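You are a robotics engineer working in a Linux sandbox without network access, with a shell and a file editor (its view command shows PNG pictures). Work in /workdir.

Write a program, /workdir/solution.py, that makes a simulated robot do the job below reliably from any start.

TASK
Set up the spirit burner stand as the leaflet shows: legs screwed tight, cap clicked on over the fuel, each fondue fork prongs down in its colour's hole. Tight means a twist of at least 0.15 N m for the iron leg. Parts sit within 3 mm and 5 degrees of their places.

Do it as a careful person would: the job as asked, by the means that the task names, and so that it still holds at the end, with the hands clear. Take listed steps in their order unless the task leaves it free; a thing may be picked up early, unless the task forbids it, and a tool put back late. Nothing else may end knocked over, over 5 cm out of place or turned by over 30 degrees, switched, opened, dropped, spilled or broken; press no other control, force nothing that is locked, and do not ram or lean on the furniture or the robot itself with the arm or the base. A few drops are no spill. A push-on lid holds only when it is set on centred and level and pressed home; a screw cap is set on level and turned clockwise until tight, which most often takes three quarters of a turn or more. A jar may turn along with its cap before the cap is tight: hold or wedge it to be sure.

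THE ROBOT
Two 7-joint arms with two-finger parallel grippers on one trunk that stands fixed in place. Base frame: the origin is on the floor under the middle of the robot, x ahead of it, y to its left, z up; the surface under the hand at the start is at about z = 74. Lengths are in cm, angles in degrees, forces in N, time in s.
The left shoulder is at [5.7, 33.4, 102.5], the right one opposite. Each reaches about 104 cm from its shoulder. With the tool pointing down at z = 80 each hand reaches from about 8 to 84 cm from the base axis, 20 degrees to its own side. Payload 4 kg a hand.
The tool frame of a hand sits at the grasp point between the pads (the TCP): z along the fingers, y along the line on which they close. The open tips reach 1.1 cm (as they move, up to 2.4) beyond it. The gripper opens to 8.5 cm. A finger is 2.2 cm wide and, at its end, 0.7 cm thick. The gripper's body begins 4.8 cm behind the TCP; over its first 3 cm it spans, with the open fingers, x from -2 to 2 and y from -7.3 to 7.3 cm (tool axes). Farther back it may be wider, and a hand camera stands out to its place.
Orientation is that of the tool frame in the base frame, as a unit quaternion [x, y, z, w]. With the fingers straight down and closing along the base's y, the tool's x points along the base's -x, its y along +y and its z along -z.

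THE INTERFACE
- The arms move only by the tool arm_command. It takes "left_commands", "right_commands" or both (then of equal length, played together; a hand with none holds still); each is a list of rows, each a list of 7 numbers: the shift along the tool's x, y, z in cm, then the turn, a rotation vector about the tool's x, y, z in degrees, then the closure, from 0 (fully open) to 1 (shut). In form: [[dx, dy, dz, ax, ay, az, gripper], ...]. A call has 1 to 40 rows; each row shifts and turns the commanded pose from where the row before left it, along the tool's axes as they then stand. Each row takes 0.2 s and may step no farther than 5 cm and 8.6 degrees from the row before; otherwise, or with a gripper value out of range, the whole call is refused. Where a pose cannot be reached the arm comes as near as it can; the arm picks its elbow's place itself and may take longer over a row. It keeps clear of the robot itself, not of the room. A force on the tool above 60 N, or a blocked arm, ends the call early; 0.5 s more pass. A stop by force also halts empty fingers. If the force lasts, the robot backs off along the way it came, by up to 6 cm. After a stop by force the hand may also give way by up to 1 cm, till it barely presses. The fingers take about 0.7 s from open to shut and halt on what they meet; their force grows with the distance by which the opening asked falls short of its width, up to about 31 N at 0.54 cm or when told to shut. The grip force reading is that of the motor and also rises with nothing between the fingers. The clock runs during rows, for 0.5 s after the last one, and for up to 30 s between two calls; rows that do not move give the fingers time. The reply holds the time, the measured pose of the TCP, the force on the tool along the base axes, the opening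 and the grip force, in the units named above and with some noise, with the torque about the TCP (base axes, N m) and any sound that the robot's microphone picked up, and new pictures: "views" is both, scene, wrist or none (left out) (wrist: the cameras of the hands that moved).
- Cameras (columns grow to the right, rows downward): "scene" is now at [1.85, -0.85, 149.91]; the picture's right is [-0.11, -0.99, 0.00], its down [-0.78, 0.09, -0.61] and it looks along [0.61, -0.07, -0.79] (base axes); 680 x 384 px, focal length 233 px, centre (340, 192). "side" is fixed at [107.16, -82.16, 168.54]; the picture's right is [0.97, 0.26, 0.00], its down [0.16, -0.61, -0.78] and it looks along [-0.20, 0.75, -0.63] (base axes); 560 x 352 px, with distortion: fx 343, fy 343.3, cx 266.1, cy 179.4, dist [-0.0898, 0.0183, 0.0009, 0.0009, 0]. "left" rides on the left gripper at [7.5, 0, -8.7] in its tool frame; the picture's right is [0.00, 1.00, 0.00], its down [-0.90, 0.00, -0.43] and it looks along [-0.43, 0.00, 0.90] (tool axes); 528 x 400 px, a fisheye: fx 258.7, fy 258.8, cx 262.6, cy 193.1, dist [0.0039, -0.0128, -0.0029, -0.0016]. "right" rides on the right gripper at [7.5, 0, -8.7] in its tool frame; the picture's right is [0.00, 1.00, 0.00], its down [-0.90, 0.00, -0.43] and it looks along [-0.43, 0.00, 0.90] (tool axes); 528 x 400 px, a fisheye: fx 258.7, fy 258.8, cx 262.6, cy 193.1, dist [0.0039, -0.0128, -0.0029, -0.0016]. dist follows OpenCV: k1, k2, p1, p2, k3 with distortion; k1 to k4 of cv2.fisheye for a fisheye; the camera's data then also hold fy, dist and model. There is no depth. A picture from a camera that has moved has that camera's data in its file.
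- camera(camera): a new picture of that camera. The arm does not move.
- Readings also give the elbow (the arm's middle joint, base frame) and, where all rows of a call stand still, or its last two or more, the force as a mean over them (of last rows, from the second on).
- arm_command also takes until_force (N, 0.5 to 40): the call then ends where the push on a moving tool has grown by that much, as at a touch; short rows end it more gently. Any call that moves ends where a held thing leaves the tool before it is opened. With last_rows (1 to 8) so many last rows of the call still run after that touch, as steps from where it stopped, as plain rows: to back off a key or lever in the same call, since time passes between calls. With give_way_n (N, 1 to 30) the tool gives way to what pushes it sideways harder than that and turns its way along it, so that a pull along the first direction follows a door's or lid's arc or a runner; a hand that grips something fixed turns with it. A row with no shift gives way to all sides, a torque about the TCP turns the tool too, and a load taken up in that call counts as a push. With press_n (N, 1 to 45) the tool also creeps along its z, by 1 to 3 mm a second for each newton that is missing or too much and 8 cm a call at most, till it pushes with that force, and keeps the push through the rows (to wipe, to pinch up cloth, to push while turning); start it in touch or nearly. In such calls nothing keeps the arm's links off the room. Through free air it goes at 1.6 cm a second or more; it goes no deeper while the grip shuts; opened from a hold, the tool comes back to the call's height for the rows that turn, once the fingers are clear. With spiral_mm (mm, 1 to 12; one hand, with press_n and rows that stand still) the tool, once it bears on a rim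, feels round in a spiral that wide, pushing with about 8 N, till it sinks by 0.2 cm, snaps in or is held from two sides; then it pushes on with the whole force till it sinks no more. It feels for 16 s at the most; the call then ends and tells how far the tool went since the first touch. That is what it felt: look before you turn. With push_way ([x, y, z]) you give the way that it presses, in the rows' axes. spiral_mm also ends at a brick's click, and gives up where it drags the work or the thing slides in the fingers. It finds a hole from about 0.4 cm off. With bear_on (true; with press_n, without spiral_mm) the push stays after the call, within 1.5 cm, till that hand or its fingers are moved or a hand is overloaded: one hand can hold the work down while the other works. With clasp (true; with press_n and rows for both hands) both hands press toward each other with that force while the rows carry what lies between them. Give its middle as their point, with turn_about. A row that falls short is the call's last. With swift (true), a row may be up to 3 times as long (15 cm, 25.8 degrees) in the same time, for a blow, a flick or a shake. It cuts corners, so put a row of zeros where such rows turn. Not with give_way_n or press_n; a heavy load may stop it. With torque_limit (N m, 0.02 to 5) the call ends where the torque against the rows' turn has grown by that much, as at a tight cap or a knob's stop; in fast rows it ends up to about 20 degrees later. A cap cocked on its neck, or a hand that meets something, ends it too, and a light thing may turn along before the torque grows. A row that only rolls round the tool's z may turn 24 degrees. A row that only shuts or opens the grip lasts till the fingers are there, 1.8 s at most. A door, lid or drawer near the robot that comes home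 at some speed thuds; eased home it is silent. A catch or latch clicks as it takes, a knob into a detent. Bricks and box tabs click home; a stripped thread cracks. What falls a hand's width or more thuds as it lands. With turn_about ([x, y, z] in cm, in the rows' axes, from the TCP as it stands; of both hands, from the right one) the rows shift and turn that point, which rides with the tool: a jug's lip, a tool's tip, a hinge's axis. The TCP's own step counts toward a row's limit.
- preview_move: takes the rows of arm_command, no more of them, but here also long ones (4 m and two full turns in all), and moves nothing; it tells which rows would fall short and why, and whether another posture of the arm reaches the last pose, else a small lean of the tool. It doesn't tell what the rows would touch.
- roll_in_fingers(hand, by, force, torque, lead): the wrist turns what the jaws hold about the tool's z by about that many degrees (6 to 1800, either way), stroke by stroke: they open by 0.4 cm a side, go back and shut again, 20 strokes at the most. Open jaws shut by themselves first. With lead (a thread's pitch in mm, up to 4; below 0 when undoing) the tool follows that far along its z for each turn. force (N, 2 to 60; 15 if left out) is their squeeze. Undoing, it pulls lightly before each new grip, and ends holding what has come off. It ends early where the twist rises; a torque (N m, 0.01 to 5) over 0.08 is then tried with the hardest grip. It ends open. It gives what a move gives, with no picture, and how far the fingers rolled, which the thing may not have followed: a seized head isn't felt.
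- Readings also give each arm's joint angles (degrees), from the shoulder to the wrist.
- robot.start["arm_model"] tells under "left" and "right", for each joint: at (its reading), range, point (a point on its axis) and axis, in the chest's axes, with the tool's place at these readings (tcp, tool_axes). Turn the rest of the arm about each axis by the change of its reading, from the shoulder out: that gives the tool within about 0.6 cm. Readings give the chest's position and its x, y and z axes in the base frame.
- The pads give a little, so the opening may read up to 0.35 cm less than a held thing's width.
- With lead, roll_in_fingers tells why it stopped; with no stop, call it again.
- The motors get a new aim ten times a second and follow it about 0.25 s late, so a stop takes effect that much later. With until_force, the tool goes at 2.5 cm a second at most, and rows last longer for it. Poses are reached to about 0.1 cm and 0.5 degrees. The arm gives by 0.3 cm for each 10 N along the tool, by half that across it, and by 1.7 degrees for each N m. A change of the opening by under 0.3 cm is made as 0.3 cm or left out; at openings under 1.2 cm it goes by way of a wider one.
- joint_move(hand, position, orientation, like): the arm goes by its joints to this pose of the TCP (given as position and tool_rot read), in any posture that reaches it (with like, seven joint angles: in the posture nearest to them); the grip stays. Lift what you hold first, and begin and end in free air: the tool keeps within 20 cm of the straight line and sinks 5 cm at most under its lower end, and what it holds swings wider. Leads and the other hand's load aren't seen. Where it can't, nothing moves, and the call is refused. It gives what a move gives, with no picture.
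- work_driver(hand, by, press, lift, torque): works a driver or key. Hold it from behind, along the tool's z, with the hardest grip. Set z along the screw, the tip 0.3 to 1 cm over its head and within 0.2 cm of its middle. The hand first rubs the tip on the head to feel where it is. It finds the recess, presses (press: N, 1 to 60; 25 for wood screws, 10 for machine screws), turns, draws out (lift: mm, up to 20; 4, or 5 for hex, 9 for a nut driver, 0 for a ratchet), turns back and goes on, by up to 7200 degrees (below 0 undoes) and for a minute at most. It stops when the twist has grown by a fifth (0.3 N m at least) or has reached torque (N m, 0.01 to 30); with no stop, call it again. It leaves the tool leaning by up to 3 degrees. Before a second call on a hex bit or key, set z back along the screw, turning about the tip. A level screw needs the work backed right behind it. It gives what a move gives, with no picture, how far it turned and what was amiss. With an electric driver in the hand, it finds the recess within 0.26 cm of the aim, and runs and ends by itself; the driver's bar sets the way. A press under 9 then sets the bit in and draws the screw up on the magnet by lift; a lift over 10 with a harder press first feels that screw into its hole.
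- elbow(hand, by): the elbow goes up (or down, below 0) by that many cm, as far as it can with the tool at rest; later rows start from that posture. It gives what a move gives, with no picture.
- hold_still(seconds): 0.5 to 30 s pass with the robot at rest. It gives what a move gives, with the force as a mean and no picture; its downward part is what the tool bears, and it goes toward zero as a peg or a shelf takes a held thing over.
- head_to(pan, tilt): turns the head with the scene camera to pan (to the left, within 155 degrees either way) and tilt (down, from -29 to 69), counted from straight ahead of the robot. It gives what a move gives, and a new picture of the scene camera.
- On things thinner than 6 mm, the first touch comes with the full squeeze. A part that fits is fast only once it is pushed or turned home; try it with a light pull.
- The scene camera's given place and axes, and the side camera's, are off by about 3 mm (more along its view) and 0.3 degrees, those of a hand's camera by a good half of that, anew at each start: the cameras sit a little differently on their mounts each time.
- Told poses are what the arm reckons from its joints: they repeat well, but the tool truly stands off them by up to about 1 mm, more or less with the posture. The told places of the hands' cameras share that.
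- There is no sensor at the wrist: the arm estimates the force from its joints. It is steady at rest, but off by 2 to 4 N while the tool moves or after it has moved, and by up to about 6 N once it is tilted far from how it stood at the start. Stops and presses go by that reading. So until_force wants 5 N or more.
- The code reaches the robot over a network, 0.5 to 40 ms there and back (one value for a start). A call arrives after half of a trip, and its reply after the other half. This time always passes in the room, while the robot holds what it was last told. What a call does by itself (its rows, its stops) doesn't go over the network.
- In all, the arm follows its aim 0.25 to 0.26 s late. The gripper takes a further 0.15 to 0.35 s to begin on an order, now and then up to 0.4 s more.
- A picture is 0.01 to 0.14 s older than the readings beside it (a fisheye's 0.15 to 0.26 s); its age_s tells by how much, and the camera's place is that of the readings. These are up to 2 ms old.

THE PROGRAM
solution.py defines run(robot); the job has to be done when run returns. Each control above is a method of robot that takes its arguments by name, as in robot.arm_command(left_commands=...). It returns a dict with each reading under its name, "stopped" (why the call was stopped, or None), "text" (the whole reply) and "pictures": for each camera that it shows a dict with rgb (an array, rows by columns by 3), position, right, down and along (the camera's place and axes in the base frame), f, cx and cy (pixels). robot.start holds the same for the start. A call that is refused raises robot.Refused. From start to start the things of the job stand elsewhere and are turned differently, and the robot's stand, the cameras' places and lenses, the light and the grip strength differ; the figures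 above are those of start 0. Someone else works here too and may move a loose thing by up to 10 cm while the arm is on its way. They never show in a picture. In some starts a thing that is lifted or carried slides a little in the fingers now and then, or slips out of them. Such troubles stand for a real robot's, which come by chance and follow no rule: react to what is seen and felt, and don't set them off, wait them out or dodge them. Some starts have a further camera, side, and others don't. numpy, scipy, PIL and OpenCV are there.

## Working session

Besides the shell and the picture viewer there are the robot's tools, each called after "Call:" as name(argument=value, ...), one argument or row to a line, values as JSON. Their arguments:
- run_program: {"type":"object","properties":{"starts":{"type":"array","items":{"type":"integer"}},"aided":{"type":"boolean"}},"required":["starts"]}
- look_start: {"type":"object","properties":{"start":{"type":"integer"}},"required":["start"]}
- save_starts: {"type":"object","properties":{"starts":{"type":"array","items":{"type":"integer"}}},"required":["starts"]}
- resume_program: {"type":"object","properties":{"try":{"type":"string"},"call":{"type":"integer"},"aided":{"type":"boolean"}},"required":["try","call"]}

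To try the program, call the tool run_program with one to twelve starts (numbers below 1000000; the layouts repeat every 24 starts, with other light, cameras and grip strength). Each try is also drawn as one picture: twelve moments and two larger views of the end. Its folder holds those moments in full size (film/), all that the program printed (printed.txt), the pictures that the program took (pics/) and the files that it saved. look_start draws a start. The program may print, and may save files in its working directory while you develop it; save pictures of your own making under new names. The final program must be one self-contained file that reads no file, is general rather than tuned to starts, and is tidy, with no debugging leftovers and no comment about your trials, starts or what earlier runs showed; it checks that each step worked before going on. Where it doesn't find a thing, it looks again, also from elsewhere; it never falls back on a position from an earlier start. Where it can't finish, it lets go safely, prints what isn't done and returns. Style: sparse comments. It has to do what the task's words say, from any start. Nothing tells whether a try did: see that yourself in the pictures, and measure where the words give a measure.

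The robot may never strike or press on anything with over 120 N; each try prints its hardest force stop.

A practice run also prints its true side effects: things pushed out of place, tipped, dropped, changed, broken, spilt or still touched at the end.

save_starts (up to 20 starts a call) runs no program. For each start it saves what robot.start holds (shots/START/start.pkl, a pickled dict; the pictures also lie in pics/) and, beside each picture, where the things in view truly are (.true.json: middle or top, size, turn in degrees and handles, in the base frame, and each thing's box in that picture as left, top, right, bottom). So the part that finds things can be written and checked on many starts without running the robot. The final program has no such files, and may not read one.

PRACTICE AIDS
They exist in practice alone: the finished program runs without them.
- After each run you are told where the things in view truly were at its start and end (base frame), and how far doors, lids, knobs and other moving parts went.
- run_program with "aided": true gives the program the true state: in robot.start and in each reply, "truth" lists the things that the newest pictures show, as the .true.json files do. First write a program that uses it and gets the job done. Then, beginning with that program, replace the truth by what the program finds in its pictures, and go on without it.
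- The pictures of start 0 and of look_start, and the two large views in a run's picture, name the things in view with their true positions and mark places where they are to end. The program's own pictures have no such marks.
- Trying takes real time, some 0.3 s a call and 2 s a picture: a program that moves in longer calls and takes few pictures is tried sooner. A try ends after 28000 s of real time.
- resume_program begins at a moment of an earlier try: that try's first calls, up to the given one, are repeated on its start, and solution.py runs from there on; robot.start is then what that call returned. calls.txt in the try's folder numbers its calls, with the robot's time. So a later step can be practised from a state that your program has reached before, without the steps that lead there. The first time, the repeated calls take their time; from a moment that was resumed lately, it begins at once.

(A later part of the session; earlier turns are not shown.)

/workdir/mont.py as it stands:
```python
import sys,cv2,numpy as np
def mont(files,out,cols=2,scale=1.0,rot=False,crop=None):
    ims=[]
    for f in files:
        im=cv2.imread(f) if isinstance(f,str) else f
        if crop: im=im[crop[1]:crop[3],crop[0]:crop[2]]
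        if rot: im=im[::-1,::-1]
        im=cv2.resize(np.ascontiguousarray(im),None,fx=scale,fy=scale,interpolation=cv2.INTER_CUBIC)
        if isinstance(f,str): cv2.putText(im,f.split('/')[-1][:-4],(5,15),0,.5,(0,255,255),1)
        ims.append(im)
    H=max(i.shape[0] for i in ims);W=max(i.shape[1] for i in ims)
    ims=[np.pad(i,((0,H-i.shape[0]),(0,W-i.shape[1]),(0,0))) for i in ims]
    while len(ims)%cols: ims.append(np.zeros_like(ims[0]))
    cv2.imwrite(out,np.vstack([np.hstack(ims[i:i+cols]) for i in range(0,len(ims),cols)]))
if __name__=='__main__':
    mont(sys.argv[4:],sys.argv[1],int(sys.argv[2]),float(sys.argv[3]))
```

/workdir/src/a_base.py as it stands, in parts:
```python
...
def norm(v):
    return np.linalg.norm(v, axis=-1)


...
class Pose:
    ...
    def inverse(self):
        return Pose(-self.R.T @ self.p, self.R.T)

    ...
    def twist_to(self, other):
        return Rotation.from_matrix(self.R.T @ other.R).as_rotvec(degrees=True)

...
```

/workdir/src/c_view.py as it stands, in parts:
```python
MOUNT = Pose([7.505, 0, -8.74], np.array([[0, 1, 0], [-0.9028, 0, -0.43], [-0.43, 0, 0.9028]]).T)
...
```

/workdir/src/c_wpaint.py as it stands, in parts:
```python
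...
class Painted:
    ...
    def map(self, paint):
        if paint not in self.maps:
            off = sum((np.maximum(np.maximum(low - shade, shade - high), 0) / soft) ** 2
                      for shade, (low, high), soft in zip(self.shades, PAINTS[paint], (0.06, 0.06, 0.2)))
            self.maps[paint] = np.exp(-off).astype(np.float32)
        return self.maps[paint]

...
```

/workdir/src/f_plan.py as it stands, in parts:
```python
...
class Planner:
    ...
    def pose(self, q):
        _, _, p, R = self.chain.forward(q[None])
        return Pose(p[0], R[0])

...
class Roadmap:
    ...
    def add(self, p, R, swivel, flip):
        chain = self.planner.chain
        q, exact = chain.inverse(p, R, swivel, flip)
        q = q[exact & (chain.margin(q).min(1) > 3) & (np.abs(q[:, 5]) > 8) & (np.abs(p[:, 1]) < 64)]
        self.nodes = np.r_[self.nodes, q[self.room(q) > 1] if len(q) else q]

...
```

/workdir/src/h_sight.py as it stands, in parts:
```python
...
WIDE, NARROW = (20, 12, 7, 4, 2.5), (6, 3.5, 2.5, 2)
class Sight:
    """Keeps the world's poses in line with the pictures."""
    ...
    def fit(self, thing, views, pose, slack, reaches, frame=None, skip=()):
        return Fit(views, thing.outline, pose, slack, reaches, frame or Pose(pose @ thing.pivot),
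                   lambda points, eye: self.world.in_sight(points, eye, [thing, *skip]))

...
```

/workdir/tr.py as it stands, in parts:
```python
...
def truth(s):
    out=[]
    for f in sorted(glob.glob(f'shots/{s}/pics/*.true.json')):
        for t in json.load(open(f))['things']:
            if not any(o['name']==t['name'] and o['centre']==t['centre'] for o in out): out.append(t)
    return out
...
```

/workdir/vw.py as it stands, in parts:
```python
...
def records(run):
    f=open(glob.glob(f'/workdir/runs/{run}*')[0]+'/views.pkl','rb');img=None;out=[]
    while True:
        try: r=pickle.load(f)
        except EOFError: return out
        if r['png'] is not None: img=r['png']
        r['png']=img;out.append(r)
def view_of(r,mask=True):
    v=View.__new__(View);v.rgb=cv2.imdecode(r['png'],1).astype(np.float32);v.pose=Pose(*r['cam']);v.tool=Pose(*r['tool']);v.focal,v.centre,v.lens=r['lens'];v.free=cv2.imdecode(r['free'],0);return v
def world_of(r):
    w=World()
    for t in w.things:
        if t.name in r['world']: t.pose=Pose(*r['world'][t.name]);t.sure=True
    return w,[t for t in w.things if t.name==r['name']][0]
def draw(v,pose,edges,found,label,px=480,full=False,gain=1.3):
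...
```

View /workdir/v/a.png

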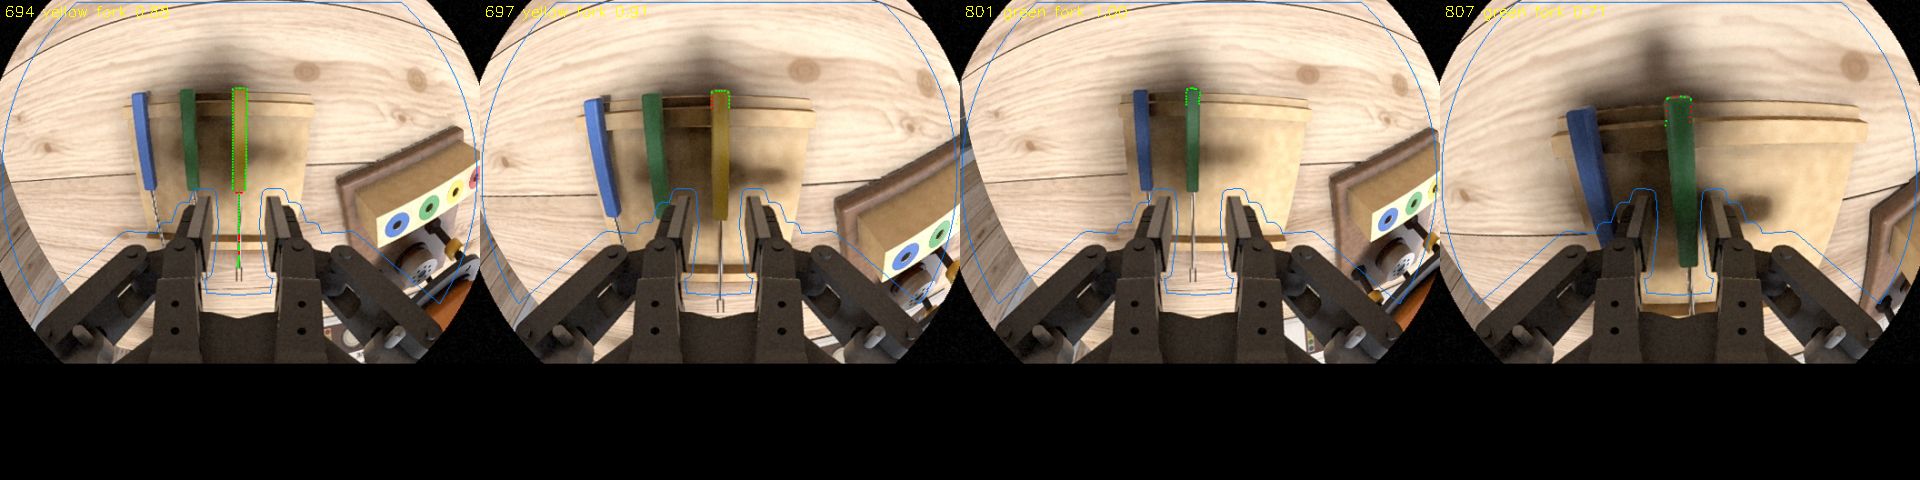

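```bash
cd /workdir && for d in runs/020_* runs/024_*; do grep -H -B4 "slipped out" $d/log.txt | grep -v "    fit" | cut -c1-200; grep -H LANDED $d/log.txt | cut -c1-250; done
```

```text
runs/020_start4/log.txt-[212s c157]   stopped joint_move stopped (right hand): the held thing left the tool; the commanded pose is now the measured one
runs/020_start4/log.txt:[212s c157]   SWING the burner cap slipped out of the fingers [  4.6  62.4 -28.9  45.8  20.   67.   31.6] [ 12.74  52.43 -30.    60.98  13.42  66.36  62.5 ] [ 73.84 -11.96  84.
runs/020_start4/log.txt:[212s c157] !! 212 s: the burner cap slipped out of the fingers
--
runs/020_start4/log.txt-[1097s c532]   locate caquelon True 0.95/120 at [75.91 37.67 80.  ] by [0.04 0.04 0.  ] 0.2deg
runs/020_start4/log.txt-[1102s c537]   grasped 0.8
runs/020_start4/log.txt-[1106s c541]   stopped joint_move stopped (left hand): the held thing left the tool; the commanded pose is now the measured one
runs/020_start4/log.txt:[1106s c541]   SWING the caquelon slipped out of the fingers [ -8.2  53.3 -28.3  51.9  22.8  78.9  88.3] [ -6.38  52.27 -28.29  52.28  22.53  79.85  83.17] [69.14 30.14 91.33] 
runs/020_start4/log.txt:[1106s c541] !! 1106 s: the caquelon slipped out of the fingers
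runs/024_start12/log.txt-[362s c269]   locate leg 1 True 0.79/100 at [ 54.83 -17.31  75.25] by [0.03 0.04 0.  ] 0.1deg
runs/024_start12/log.txt-[364s c272]   locate leg 1 True 0.54/106 at [ 54.9  -17.35  75.25] by [ 0.07 -0.04  0.  ] 1.1deg
runs/024_start12/log.txt-[369s c277]   grasped 2.6
runs/024_start12/log.txt-[371s c278]   stopped arm_command stopped in row 5 (right hand): the held thing left the tool; the commanded pose is now the measured one
runs/024_start12/log.txt:[371s c278] !! 371 s: the leg 1 slipped out of the fingers
runs/024_start12/log.txt:[386s c284]   LANDED [('iron leg', [89.7, -21.3, 75.3], 90), ('iron leg', [72.9, -20.7, 75.3], 90), ('iron leg', [55.0, -17.7, 75.3], 90)]
runs/024_start6/log.txt-[1413s c790]   locate green fork True 0.95/134 at [70.54 24.31 76.1 ] by [-0.01 -0.01 -0.  ] 0.1deg
runs/024_start6/log.txt-[1417s c795]   grasped 1.09
runs/024_start6/log.txt-[1423s c799]   stopped joint_move stopped (left hand): the held thing left the tool; the commanded pose is now the measured one
runs/024_start6/log.txt:[1423s c799]   SWING the green fork slipped out of the fingers [  1.5  51.3 -25.1  70.2  22.1  62.9 -64.7] [  4.2   45.94 -25.15  79.45  21.67  59.61 -92.66] [63.33 19.03 84.05
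runs/024_start6/log.txt:[1423s c799] !! 1423 s: the green fork slipped out of the fingers
runs/024_start6/log.txt:[1439s c806]   LANDED [('green dipping fork', [59.3, 16.4, 76.3], 96)]
runs/024_start8/log.txt-[340s c235]   locate leg 1 True 0.94/127 at [39.7  20.52 75.25] by [ 0. -0.  0.] 0.0deg
runs/024_start8/log.txt-[343s c238]   locate leg 1 True 0.87/114 at [39.71 20.49 75.25] by [ 0.01 -0.03  0.  ] 0.1deg
runs/024_start8/log.txt-[347s c243]   grasped 2.58
runs/024_start8/log.txt-[348s c244]   stopped arm_command stopped in row 5 (right hand): the held thing left the tool; the commanded pose is now the measured one
runs/024_start8/log.txt:[348s c244] !! 348 s: the leg 1 slipped out of the fingers
--
runs/024_start8/log.txt-[703s c399]   heard thud joint_move
runs/024_start8/log.txt-[703s c399]   stopped joint_move stopped (right hand): the held thing left the tool; the commanded pose is now the measured one
runs/024_start8/log.txt:[703s c399]   SWING the leg 2 slipped out of the fingers [  3.1  64.1 -28.9  53.2 -19.2  60.4  48.3] [  0.92  62.98 -30.    55.22 -20.12  61.58  42.52] [66.8   3.5  87.12] [65.
runs/024_start8/log.txt:[703s c399] !! 703 s: the leg 2 slipped out of the fingers
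runs/024_start8/log.txt:[362s c252]   LANDED [('iron leg', [73.6, 25.7, 75.3], 90), ('iron leg', [40.2, 21.6, 75.3], 90), ('iron leg', [74.1, 15.9, 75.3], 90)]
runs/024_start8/log.txt:[713s c405]   LANDED [('iron leg', [73.6, 25.7, 75.3], 90), ('iron leg', [45.7, 11.2, 80.7], 0), ('iron leg', [68.8, 9.8, 75.3], 90)]
runs/024_start9/log.txt-[852s c453]   grasped 2.55
runs/024_start9/log.txt-[856s c458]   stopped joint_move stopped (right hand): the held thing left the tool; the commanded pose is now the measured one
runs/024_start9/log.txt:[856s c458]   SWING the leg 3 slipped out of the fingers [  0.7  44.5 -28.   80.4  22.3  60.6 -48. ] [  8.57  50.76 -30.    65.22  24.5   69.73 -49.5 ] [ 58.08 -17.86  86.49] [
runs/024_start9/log.txt:[856s c458] !! 856 s: the leg 3 slipped out of the fingers
runs/024_start9/log.txt:[780s c400]   LANDED [('iron leg', [52.0, -7.5, 80.7], 0), ('iron leg', [53.9, 3.5, 80.7], 0), ('iron leg', [63.2, -19.6, 75.3], 90)]
runs/024_start9/log.txt:[872s c465]   LANDED [('iron leg', [52.0, -7.5, 80.7], 0), ('iron leg', [53.9, 3.5, 80.7], 0), ('iron leg', [58.2, -17.9, 78.7], 0)]
```

```bash
cd /workdir && grep -H '!!' runs/020_*/log.txt runs/024_*/log.txt | cut -c1-140; cat tune.py | head -50
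```

```text
runs/020_start3/log.txt:[272s c175] !! 272 s: the cap does not click
runs/020_start3/log.txt:[1155s c556] !! 1155 s: the left arm finds no free way
runs/020_start3/log.txt:[1179s c560] !! the left arm finds no free way
runs/020_start3/log.txt:[1237s c593] !! 1237 s: the left arm finds no free way
runs/020_start3/log.txt:[1262s c597] !! the left arm finds no free way
runs/020_start3/log.txt:[1394s c671] !! 1394 s: the left arm finds no free way
runs/020_start3/log.txt:[1417s c675] !! the left arm finds no free way
runs/020_start3/log.txt:[1470s c704] !! 1470 s: the left arm finds no free way
runs/020_start3/log.txt:[1493s c708] !! the left arm finds no free way
runs/020_start3/log.txt:[1548s c739] !! 1548 s: the left arm finds no free way
runs/020_start3/log.txt:[1570s c743] !! the left arm finds no free way
runs/020_start3/log.txt:[1624s c773] !! 1624 s: the left arm finds no free way
runs/020_start3/log.txt:[1648s c777] !! the left arm finds no free way
runs/020_start3/log.txt:[1702s c807] !! 1702 s: the left arm finds no free way
runs/020_start3/log.txt:[1726s c811] !! the left arm finds no free way
runs/020_start3/log.txt:[1780s c842] !! 1780 s: the left arm finds no free way
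runs/020_start3/log.txt:[1803s c846] !! the left arm finds no free way
runs/020_start3/log.txt:[1858s c877] !! 1858 s: the left arm finds no free way
runs/020_start3/log.txt:[1892s c894] !! Not done: fit the yellow fork; fit the green fork; fit the blue fork
runs/020_start3/log.txt:[1892s c894] !! 1892 s: the left arm finds no free way
runs/020_start4/log.txt:[212s c157] !! 212 s: the burner cap slipped out of the fingers
runs/020_start4/log.txt:[297s c216] !! 297 s: the leg 1 has moved
runs/020_start4/log.txt:[1106s c541] !! 1106 s: the caquelon slipped out of the fingers
runs/020_start4/log.txt:[1212s c614] !! 1212 s: the board is not where it was
runs/020_start4/log.txt:[1230s c623] !! the red fork met something on the way down
runs/020_start4/log.txt:[1257s c642] !! 1257 s: the red fork has moved
runs/020_start4/log.txt:[1354s c707] !! 1354 s: the left arm finds no free way
runs/020_start4/log.txt:[1374s c711] !! the left arm finds no free way
runs/020_start4/log.txt:[1429s c744] !! 1429 s: the left arm finds no free way
runs/020_start4/log.txt:[1450s c748] !! the left arm finds no free way
runs/020_start4/log.txt:[1502s c779] !! 1502 s: the left arm finds no free way
runs/020_start4/log.txt:[1525s c783] !! the left arm finds no free way
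runs/020_start4/log.txt:[1575s c811] !! 1575 s: the fingers missed the yellow fork
runs/020_start4/log.txt:[1629s c840] !! 1629 s: the fingers missed the yellow fork
runs/020_start4/log.txt:[1682s c869] !! 1682 s: the fingers missed the yellow fork
runs/020_start4/log.txt:[1738s c902] !! 1738 s: the left arm finds no free way
runs/020_start4/log.txt:[1774s c918] !! Not done: fit the yellow fork; fit the green fork; fit the blue fork
runs/020_start5/log.txt:[1331s c713] !! 1331 s: the left arm finds no free way
runs/020_start5/log.txt:[1377s c750] !! 1377 s: the left arm finds no free way
runs/020_start5/log.txt:[1424s c787] !! 1424 s: the left arm finds no free way
runs/020_start5/log.txt:[1471s c824] !! 1471 s: the left arm finds no free way
runs/020_start5/log.txt:[1518s c861] !! 1518 s: the left arm finds no free way
runs/020_start5/log.txt:[1564s c898] !! 1564 s: the left arm finds no free way
runs/020_start5/log.txt:[1610s c935] !! 1610 s: the left arm finds no free way
runs/020_start5/log.txt:[1631s c949] !! Not done: fit the red fork; fit the yellow fork; fit the green fork; fit the blue fork
runs/024_start11/log.txt:[118s c74] !! 118 s: the burner cup is not where it was
runs/024_start11/log.txt:[153s c94] !! 153 s: the burner cup is not where it was
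runs/024_start11/log.txt:[188s c114] !! 188 s: the burner cup is not where it was
runs/024_start11/log.txt:[224s c133] !! 224 s: the burner cup is not where it was
runs/024_start11/log.txt:[257s c152] !! 257 s: the burner cup is not where it was
runs/024_start11/log.txt:[293s c172] !! 293 s: the burner cup is not where it was
runs/024_start11/log.txt:[329s c191] !! 329 s: the burner cup is not where it was
runs/024_start11/log.txt:[333s c193] !! Not done: fit the burner cup; fit the fuel tin; fit the burner cap; fit the leg 1; fit the leg 2; fi
runs/024_start12/log.txt:[256s c207] !! 256 s: the burner cap has moved
runs/024_start12/log.txt:[371s c278] !! 371 s: the leg 1 slipped out of the fingers
runs/024_start12/log.txt:[1169s c611] !! 1169 s: the caquelon has moved
runs/024_start12/log.txt:[1377s c773] !! 1377 s: the left arm finds no free way
runs/024_start3/log.txt:[1036s c494] !! 1036 s: the caquelon has moved
runs/024_start5/log.txt:[641s c388] !! 641 s: the leg 2 has moved
runs/024_start6/log.txt:[1423s c799] !! 1423 s: the green fork slipped out of the fingers
runs/024_start7/log.txt:[469s c345] !! 469 s: the cap does not click
runs/024_start7/log.txt:[1476s c810] !! 1476 s: the red fork met something on the way down
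runs/024_start7/log.txt:[1626s c890] !! 1626 s: the yellow fork has moved
runs/024_start7/log.txt:[1970s c1107] !! 1970 s: the blue fork met something on the way down
runs/024_start8/log.txt:[348s c244] !! 348 s: the leg 1 slipped out of the fingers
runs/024_start8/log.txt:[703s c399] !! 703 s: the leg 2 slipped out of the fingers
runs/024_start9/log.txt:[147s c105] !! 147 s: the right arm finds no free way
runs/024_start9/log.txt:[284s c202] !! 284 s: the leg 1 has moved
runs/024_start9/log.txt:[856s c458] !! 856 s: the leg 3 slipped out of the fingers
runs/024_start9/log.txt:[1331s c697] !! 1331 s: the yellow fork has moved
runs/024_start9/log.txt:[1514s c807] !! 1514 s: the green fork has moved
runs/024_start9/log.txt:[1543s c819] !! 1543 s: no way is found to bring the green fork to its place
runs/024_start9/log.txt:[1572s c830] !! 1572 s: no way is found to bring the green fork to its place
runs/024_start9/log.txt:[1603s c842] !! 1603 s: no way is found to bring the green fork to its place
runs/024_start9/log.txt:[1633s c853] !! 1633 s: no way is found to bring the green fork to its place
runs/024_start9/log.txt:[1664s c865] !! 1664 s: no way is found to bring the green fork to its place
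runs/024_start9/log.txt:[1694s c877] !! 1694 s: no way is found to bring the green fork to its place
runs/024_start9/log.txt:[1698s c879] !! Not done: fit the green fork; fit the blue fork
from lib import *
import vw
def looks():
    for d,P,n,pic,m in pickle.load(open('looks.pkl','rb')):
        w=World()
        for t in w.things:
            if t.name in P: t.pose=Pose(*P[t.name])
        yield d,w,n,View(pic,Pose(*m),8.5)
def tune(make,P,items,slack,reaches=(6,4,3,2,2,2),prior=.3,bias=.25,pivot=(0,0,0)):
    """items: [view,pose,in_sight]"""
    keys=list(P);p0=np.array([P[k] for k in keys],float);p=p0.copy();n=len(p);xs=np.zeros((len(items),7));sp=np.maximum(np.r_[slack,bias],1e-5)
    for reach in reaches:
        rows=[]
        for i,(v,pose0,ins) in enumerate(items):
            fr=Pose(pose0@pivot);pose=nudged(pose0,xs[i],fr);eye=pose.inverse()@v.pose.p
            out=lambda e,p=p:make(dict(zip(keys,p)),e)
            E=out(eye);tag=lambda e:np.c_[E,np.arange(len(E))]
            J,miss,wt,ed=Fit.measure(v,tag,pose0,xs[i],fr,reach,ins)
            idx=ed[:,15].astype(int);pix,nor,*_=edge_profiles(v,E,pose,reach);G=np.zeros((len(idx),n))
            for k in range(n):
                for h in(1e-4,-1e-4):
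                    E2=out(eye,p+h*np.eye(n)[k])
                    if len(E2)==len(E): G[:,k]=((v.project(pose@E2[:,:3])-pix)*nor).sum(1)[idx]/h;break
            G[np.abs(G)>300]=0
            rows.append((J,G,miss,wt))
        st=np.zeros_like(xs);dp=np.zeros(n)
        for sc in np.geomspace(max(reach/2,.6),.45,6):
            H=np.eye(n)/prior**2;b=-(p-p0)/prior**2;back=[]
            for i,(J,G,miss,wt) in enumerate(rows):
                w=wt/(1+((miss-J@st[i]-G@dp)/sc)**2)**2
                A=np.linalg.inv(J.T@(J*w[:,None])+np.diag(sp**-2.));B=J.T@(G*w[:,None]);c=J.T@(w*miss)-xs[i]/sp**2
                H+=G.T@(G*w[:,None])-B.T@A@B;b+=G.T@(w*miss)-B.T@A@c;back.append((A,B,c))
            dp=np.linalg.solve(H,b);st=np.array([A@(c-B@dp) for A,B,c in back])
        res=np.concatenate([(np.abs(m-J@s-G@dp)<1)&(w>.15) for (J,G,m,w),s in zip(rows,st)])
        xs+=st;p=p+dp
    sd=np.sqrt(np.diag(np.linalg.inv(H)))
    print(len(items),'views score',res.mean().round(3),' '.join(f'{k}={a:.3f}({s:.3f})' for k,a,s in zip(keys,p,sd)));print('pose mean',xs.mean(0),'sd',xs.std(0))
    return dict(zip(keys,p)),[nudged(it[1],x,Pose(it[1]@pivot)) for it,x in zip(items,xs)]
def items_of(cls,far=38,cone=48,only=None):
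    out=[]
    for d,w,n,v in looks():
        for t in w.known():
            if isinstance(t,cls) and norm(t.centre-v.pose.p)<far and between(t.centre-v.pose.p,v.pose.z)<cone and v.sees(v.project(t.centre[None]))[0] and (only is None or only(t)):
                out.append([v,t.pose,lambda p,e,w=w,t=t:w.in_sight(p,e,[t])])
    return out
def run_items(runs,name,kind='locate',least=.45):
    out=[]
    for run in runs:
        for r in vw.records(run):
            if name in r['name'] and r['kind']==kind and r['score']>least:
```

```bash
cd /workdir && grep "cup" runs/024_start11/log.txt | head -8 | cut -c1-200; sed -n 50,80p tune.py; python - <<'E'
from vw import *
import glob
S=[]
for d in sorted(glob.glob('runs/02[04]_*')):
    for r in records(d[5:]):
        if 'cup' in r['name']: S.append((r['score'],d[5:],r['n'],r['kind']))
S.sort();print(len(S));print([(round(a,2),b,c,d) for a,b,c,d in S[:40]])
E
```

```text
[29s c20] survey unsure: [('board', [51.0, 10.0]), ('burner cup', [85.0, -13.0]), ('fuel tin', [49.0, -29.0]), ('burner cap', [69.0, -33.0]), ('leg 1', [67.0, 42.0]), ('leg 2', [84.0, 41.0]), ('leg 3'
[57s c36]   locate burner cup True 0.59/107 at [ 83.97 -12.91  76.  ] by [-0.71  0.02  0.  ] 0.0deg
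[98s c64] grasp burner cup right cost 7.6 tilt 24 to [49. -6. 74.]
[114s c71]   locate burner cup True 0.56/107 at [ 83.98 -12.92  76.  ] by [ 0.01 -0.01  0.  ] 0.0deg
[118s c74]   locate burner cup False 0.48/107 at [ 84.06 -13.09  76.  ] by [ 0.07 -0.17  0.  ] 0.0deg
[118s c74] !! 118 s: the burner cup is not where it was
[129s c81] survey unsure: [('burner cup', [84.0, -13.0])] missing: []
[137s c86]   locate burner cup True 0.77/142 at [ 83.99 -12.98  76.  ] by [ 0.   -0.07  0.  ] 0.0deg
            if name in r['name'] and r['kind']==kind and r['score']>least:
                w,t=vw.world_of(r);out.append([vw.view_of(r),Pose(*r['pose']),lambda p,e,w=w,t=t:w.in_sight(p,e,[t])])
    return out
def overlay(make,P,items,poses,k=12,cols=4,px=480):
    ims=[]
    for (v,_,ins),pose in list(zip(items,poses))[::max(1,len(items)//k)][:k]:
        f=Fit([v],lambda e:make(P,e),pose,[.01]*6,(2,),Pose(pose.p),ins)
        if f.count>11: ims.append(vw.draw(v,f.pose,f.edges,f.found,f'{f.score:.2f}',px))
    mont(ims,'v/a.png',cols)
202
[(np.float64(0.31), '020_start3', 80, 'fit'), (np.float64(0.33), '020_start2', 83, 'fit'), (np.float64(0.37), '020_start3', 80, 'fit'), (np.float64(0.39), '024_start7', 222, 'fit'), (np.float64(0.41), '024_start11', 152, 'locate'), (np.float64(0.42), '024_start11', 191, 'locate'), (np.float64(0.43), '024_start5', 195, 'fit'), (np.float64(0.44), '020_start3', 86, 'fit'), (np.float64(0.45), '024_start11', 172, 'locate'), (np.float64(0.45), '024_start3', 103, 'locate'), (np.float64(0.45), '020_start3', 83, 'fit'), (np.float64(0.46), '020_start3', 96, 'locate'), (np.float64(0.46), '020_start4', 84, 'fit'), (np.float64(0.47), '024_start11', 114, 'locate'), (np.float64(0.47), '020_start3', 80, 'fit'), (np.float64(0.48), '024_start11', 74, 'locate'), (np.float64(0.48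), '024_start3', 86, 'fit'), (np.float64(0.48), '020_start3', 163, 'fit'), (np.float64(0.49), '020_start3', 166, 'fit'), (np.float64(0.5), '024_start11', 94, 'locate'), (np.float64(0.5), '024_start11', 133, 'locate'), (np.float64(0.51), '024_start7', 290, 'fit'), (np.float64(0.52), '020_start2', 160, 'fit'), (np.float64(0.52), '020_start3', 83, 'fit'), (np.float64(0.53), '024_start3', 137, 'fit'), (np.float64(0.54), '024_start3', 177, 'fit'), (np.float64(0.54), '024_start3', 180, 'fit'), (np.float64(0.55), '024_start3', 93, 'fit'), (np.float64(0.55), '024_start7', 228, 'fit'), (np.float64(0.56), '020_start3', 80, 'fit'), (np.float64(0.56), '024_start3', 72, 'locate'), (np.float64(0.56), '024_start11', 71, 'locate'), (np.float64(0.56), '024_start12', 139, 'fit'), (np.float64(0.57), '024_start3', 140, 'fit'), (np.float64(0.57), '020_start5', 273, 'fit'), (np.float64(0.57), '024_start8', 108, 'locate'), (np.float64(0.57), '024_start7', 287, 'fit'), (np.float64(0.57), '020_start3', 66, 'locate'), (np.float64(0.58), '024_start12', 152, 'locate'), (np.float64(0.58), '024_start12', 135, 'fit')]
```

```bash
cd /workdir && cat > reg.py <<'E'
from vw import *
def all_records(name,kinds=('locate','fit'),pat='runs/02[04]_*'):
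    f=f'/tmp/reg_{name}_{abs(hash(pat))%1}.pkl'
    out=[]
    for d in sorted(glob.glob(pat)):
        seen=set()
        for r in records(d[5:]):
            if name in r['name'] and r['kind'] in kinds and (r['n'],r['name']) not in seen:
                seen.add((r['n'],r['name']));r['run']=d[5:];r.pop('truth',None);out.append(r)
    return out
def refit(r,slack=None,reaches=NARROW):
    w,t=world_of(r);v=view_of(r);pose=Pose(*r['pose'])
    if t is w.cup and w.tin.pose is not None and norm(w.tin.pose.p-pose.p)<2: t.filled=r['n']>0 and norm(w.cap.pose.p-pose.p)<12
    return v,Sight(w).fit(t,[v],pose,t.slack if slack is None else slack,reaches,skip=[w.tin] if t is w.cup else ())
if __name__=='__main__':
    R=all_records(sys.argv[1]);F=[]
    for r in R:
        v,f=refit(r);F.append((f.score,r,v,f))
    F.sort(key=lambda a:a[0]);s=np.array([a[0] for a in F]);print(len(s),np.percentile(s,[0,5,25,50,75]))
    k=int(sys.argv[2]) if len(sys.argv)>2 else 1
    mont([draw(v,f.pose,f.edges,getattr(f,'found',None),f"{r['run']} {r['n']} {r['kind']} {f.score:.2f}",480) for _,r,v,f in F[:12*k:k]],'v/a.png',4)
E
python reg.py cup 2
```

```text
167 [0.    0.    0.612 0.727 0.851]
```

View /workdir/v/a.png

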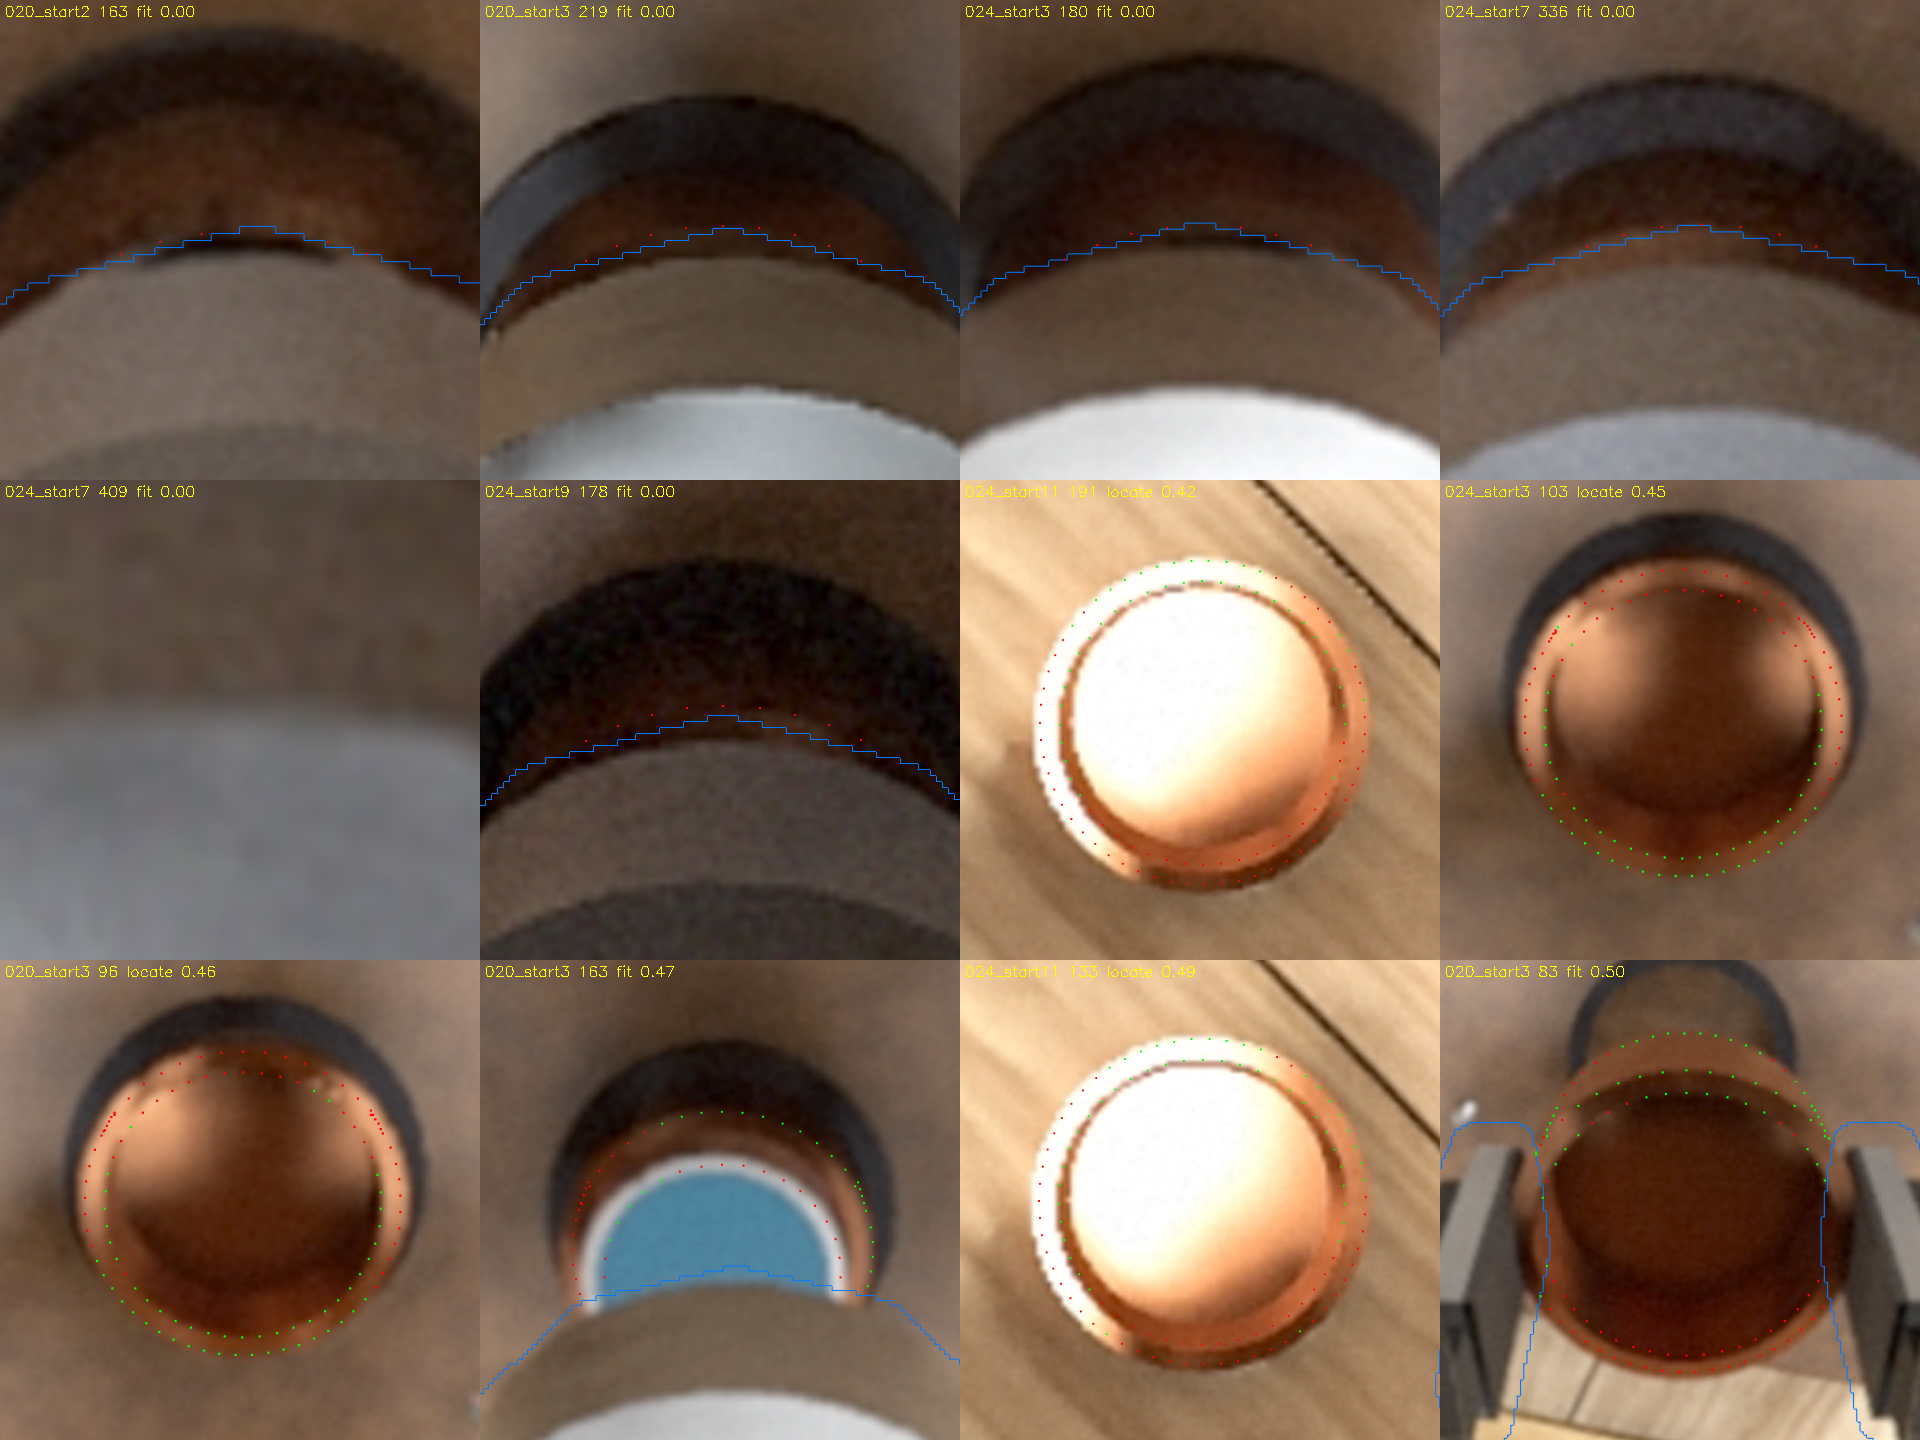

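```bash
cd /workdir && cat tr.py; python - <<'E'
from lib import *
import collections
D=collections.defaultdict(lambda:collections.defaultdict(list))
for s in range(64):
    for t in truth(s):
        D[t['name']][tuple(t['size'])].append(s)
for n,d in D.items(): print(n,{k:len(set(v)) for k,v in d.items()})
E
grep -i "cup" runs/024_start3/log.txt | head -30 | cut -c1-200
```

```text
import json,glob,pickle
def truth(s):
    out=[]
    for f in sorted(glob.glob(f'shots/{s}/pics/*.true.json')):
        for t in json.load(open(f))['things']:
            if not any(o['name']==t['name'] and o['centre']==t['centre'] for o in out): out.append(t)
    return out
if __name__=='__main__':
  for s in range(24):
    T=truth(s)
    d=pickle.load(open(f'shots/{s}/start.pkl','rb'))
    print(s, d['left_position'][:2],d['right_position'][:2],d['head pan, tilt'], 'side' in d['pictures'])
    print('   ', '; '.join(f"{t['name'].replace('dipping fork','').replace('burner ','')} {t['centre'][0]:.0f},{t['centre'][1]:.0f}@{t['yaw']:.0f}" for t in sorted(T,key=lambda t:t['name'])))
fondue board {(27.5, 19.0, 7.0): 64}
burner cup {(5.0, 5.0, 2.4): 64}
fuel tin {(4.1, 4.1, 2.8): 64}
pot ring {(15.6, 15.6, 1.5): 64}
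small caquelon {(19.8, 12.9, 6.8): 64}
red dipping fork {(1.1, 1.1, 22.0): 64}
yellow dipping fork {(1.1, 1.1, 22.0): 64}
green dipping fork {(1.1, 1.1, 22.0): 64}
blue dipping fork {(1.1, 1.1, 22.0): 64}
iron leg {(2.6, 2.6, 9.4): 64}
burner cap {(5.7, 5.7, 2.2): 64}
fork rest {(17.0, 17.0, 1.9): 57}
leaflet {(42.0, 19.3, 26.5): 28}
[25s c21] survey unsure: [('board', [58.0, 3.0]), ('burner cup', [78.0, -37.0]), ('fuel tin', [80.0, -17.0]), ('burner cap', [59.0, -44.0]), ('leg 1', [38.0, 23.0]), ('leg 2', [46.0, 19.0]), ('leg 3',
[38s c28]   locate burner cup True 0.94/142 at [ 78.41 -37.3   76.  ] by [ 0.13 -0.06  0.  ] 0.0deg
[92s c66] grasp burner cup right cost 5.4 tilt 12 to [52.57  2.39 76.  ]
[103s c72]   locate burner cup True 0.56/134 at [ 78.48 -37.3   76.  ] by [ 0.07 -0.01  0.  ] 0.0deg
[107s c75]   locate burner cup True 0.67/136 at [ 78.39 -37.32  76.  ] by [-0.09 -0.02  0.  ] 0.0deg
[110s c78]   locate burner cup True 0.82/138 at [ 78.35 -37.25  76.  ] by [-0.05  0.07  0.  ] 0.0deg
[117s c86]     fit burner cup hand 0.48/108 [ 0.   -0.   -0.04 -0.    0.   -0.  ] sd [0.01 0.02 0.03 0.2  0.15 0.2 ]
[117s c86]     fit burner cup hand 0.81/104 [ 0.12 -0.   -0.2  -0.02  0.25 -0.  ] sd [0.03 0.01 0.06 0.43 0.62 0.5 ]
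[122s c90]     fit burner cup hand 0.91/104 [ 0.    0.   -0.02 -0.   -0.    0.  ] sd [0.01 0.01 0.03 0.19 0.14 0.2 ]
[127s c93]     fit burner cup hand 0.77/105 [ 0.    0.   -0.02  0.   -0.    0.  ] sd [0.01 0.01 0.03 0.2  0.15 0.2 ]
[127s c93]     fit burner cup hand 0.55/113 [-0.1  -0.01  0.56 -0.04  2.17  0.  ] sd [0.04 0.02 0.08 0.46 0.82 0.5 ]
[133s c99]   LOWERED burner cup 0.21 off [0.03 0.05] F [0.2 1.3 1.6]
[137s c103]   locate burner cup False 0.45/113 at [52.55  2.26 78.  ] by [-0.   -0.12  0.  ] 0.0deg
[150s c108]   locate burner cup True 0.71/112 at [52.57  2.24 78.  ] by [-0.01 -0.05  0.  ] 0.0deg
[150s c108] DONE burner cup [-0.01 -0.05  2.  ] 75.0 lean 0.0
[195s c137]     fit burner cup aim 0.53/64 [-0.12  0.06  0.    0.    0.   -0.  ] sd [0.03 0.04 0.   0.   0.   0.  ]
[199s c140]     fit burner cup aim 0.57/99 [ 0.16  0.03  0.    0.   -0.   -0.  ] sd [0.03 0.02 0.   0.   0.   0.  ]
[245s c177]     fit burner cup aim 0.54/63 [ 0.11 -0.21 -0.   -0.   -0.    0.  ] sd [0.04 0.03 0.   0.   0.   0.  ]
[249s c180]     fit burner cup aim 0.54/70 [ 0.09 -0.01  0.   -0.    0.    0.  ] sd [0.03 0.03 0.   0.   0.   0.  ]
```

```bash
cd /workdir && cat > t15.py <<'E'
from vw import *
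import collections
for d in sorted(glob.glob('runs/02[04]_*')):
    G=collections.defaultdict(lambda:collections.defaultdict(list))
    for r in records(d[5:]):
        if r['kind']!='locate' or r['score']<.45 or not any(k in r['name'] for k in('board','cap','tin','cup','ring','caq')): continue
        w,t=world_of(r);v=view_of(r);m=v.tool.inverse()@v.pose
        if t is w.cup and norm(w.tin.pose.p-w.cup.pose.p)<2: continue
        f=Sight(w).fit(t,[v],Pose(*r['pose']),t.slack+[0,0,.6,0,0,0],(8,*NARROW))
        if f.score>.6: G[tuple((m.p-MOUNT.p).round(2))+tuple(MOUNT.twist_to(m).round(1))][t.name].append(f.shift[2])
    for k,g in G.items():
        if sum(map(len,g.values()))>3: print(d[5:],np.array(k),{n[-4:]:(float(np.median(a).round(2)),len(a)) for n,a in g.items()})
E
python t15.py
```

```text
020_start2 [-0.05 -0.08 -0.18  0.    0.1   0.  ] {'oard': (-0.03, 2), ' cup': (0.07, 1), ' tin': (0.06, 5), 'ring': (0.02, 4), 'elon': (-0.03, 4)}
020_start2 [ 0.07 -0.15  0.12  0.    0.1   0.  ] {' cap': (-0.05, 5), ' cup': (0.21, 4)}
020_start3 [ 0.19 -0.08  0.06 -0.   -0.    0.  ] {' tin': (0.15, 5), 'oard': (0.01, 1), ' cup': (0.34, 5), ' cap': (0.12, 4)}
020_start3 [-0.28  0.08  0.09 -0.1   0.1   0.  ] {'ring': (-0.04, 5), ' cap': (0.02, 4), 'elon': (-0.0, 4)}
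020_start4 [ 0.08  0.    0.2  -0.    0.3  -0.1 ] {' cap': (0.05, 9), 'oard': (0.05, 1), ' cup': (0.3, 4), ' tin': (-0.0, 4)}
020_start4 [0.17 0.08 0.16 0.1  0.2  0.1 ] {'ring': (0.04, 5), 'elon': (0.0, 3)}
020_start4 [0.16 0.08 0.16 0.1  0.2  0.1 ] {'elon': (-0.01, 5), 'oard': (0.05, 1)}
020_start5 [ 0.05 -0.13  0.2  -0.   -0.1  -0.1 ] {' cup': (0.17, 5), ' tin': (-0.05, 4), ' cap': (0.06, 4)}
020_start5 [-0.05  0.09  0.03 -0.1   0.1  -0.1 ] {'oard': (-0.01, 8), 'ring': (0.05, 4), 'elon': (0.08, 4)}
024_start11 [-0.12 -0.04 -0.09  0.    0.1  -0.  ] {' cap': (-0.02, 1), 'oard': (0.02, 1), ' cup': (0.45, 14)}
024_start12 [ 0.17 -0.06 -0.12 -0.    0.1   0.2 ] {'ring': (0.0, 5), 'oard': (-0.02, 1), ' cup': (0.07, 1), ' cap': (0.05, 6), 'elon': (0.11, 6)}
024_start12 [ 0.03  0.1  -0.18  0.1   0.3   0.1 ] {' cup': (0.16, 8), 'oard': (-0.09, 4), ' tin': (0.01, 4)}
024_start3 [ 0.19 -0.08  0.06 -0.   -0.    0.  ] {' tin': (0.11, 5), 'oard': (0.04, 1), ' cup': (0.34, 5), ' cap': (0.11, 4)}
024_start3 [-0.28  0.08  0.09 -0.1   0.1   0.  ] {'ring': (-0.01, 4), 'elon': (-0.07, 7)}
024_start5 [ 0.05 -0.13  0.19  0.   -0.1  -0.1 ] {' cup': (0.16, 5), ' tin': (-0.03, 4), ' cap': (0.05, 4)}
024_start5 [-0.05  0.09  0.02 -0.1   0.1  -0.1 ] {'oard': (0.02, 8), 'ring': (0.03, 4), 'elon': (0.07, 4)}
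024_start6 [-0.23 -0.11  0.25 -0.    0.2   0.1 ] {'oard': (-0.03, 7), ' cup': (0.19, 5), ' cap': (-0.0, 4), 'ring': (0.01, 4), 'elon': (0.02, 4)}
024_start6 [-0.31  0.13  0.17 -0.1   0.3   0.1 ] {' cap': (0.07, 1), ' tin': (-0.02, 5), 'oard': (0.05, 1)}
024_start7 [-0.15  0.06  0.18 -0.1   0.2   0.1 ] {'elon': (0.05, 5), ' cup': (0.13, 5), ' tin': (-0.05, 5), ' cap': (0.11, 9), 'oard': (0.0, 28), 'ring': (0.08, 4)}
024_start8 [ 0.03  0.17  0.07  0.2   0.2  -0.2 ] {' tin': (0.13, 5), 'oard': (-0.04, 1), ' cap': (0.06, 4)}
024_start8 [0.04 0.02 0.39 0.1  0.2  0.2 ] {'ring': (-0.04, 5), 'elon': (-0.02, 5), ' cup': (0.19, 5)}
024_start9 [ 0.15  0.05 -0.27 -0.1  -0.   -0.1 ] {'oard': (-0.0, 1), ' cup': (0.12, 1), ' tin': (0.09, 5), 'ring': (0.02, 4), 'elon': (-0.04, 4)}
024_start9 [-0.07  0.01  0.01 -0.   -0.   -0.  ] {' cap': (-0.06, 5), ' cup': (0.15, 4)}
024_start9 [-0.07  0.02  0.    0.   -0.   -0.  ] {'oard': (-0.18, 9)}
```

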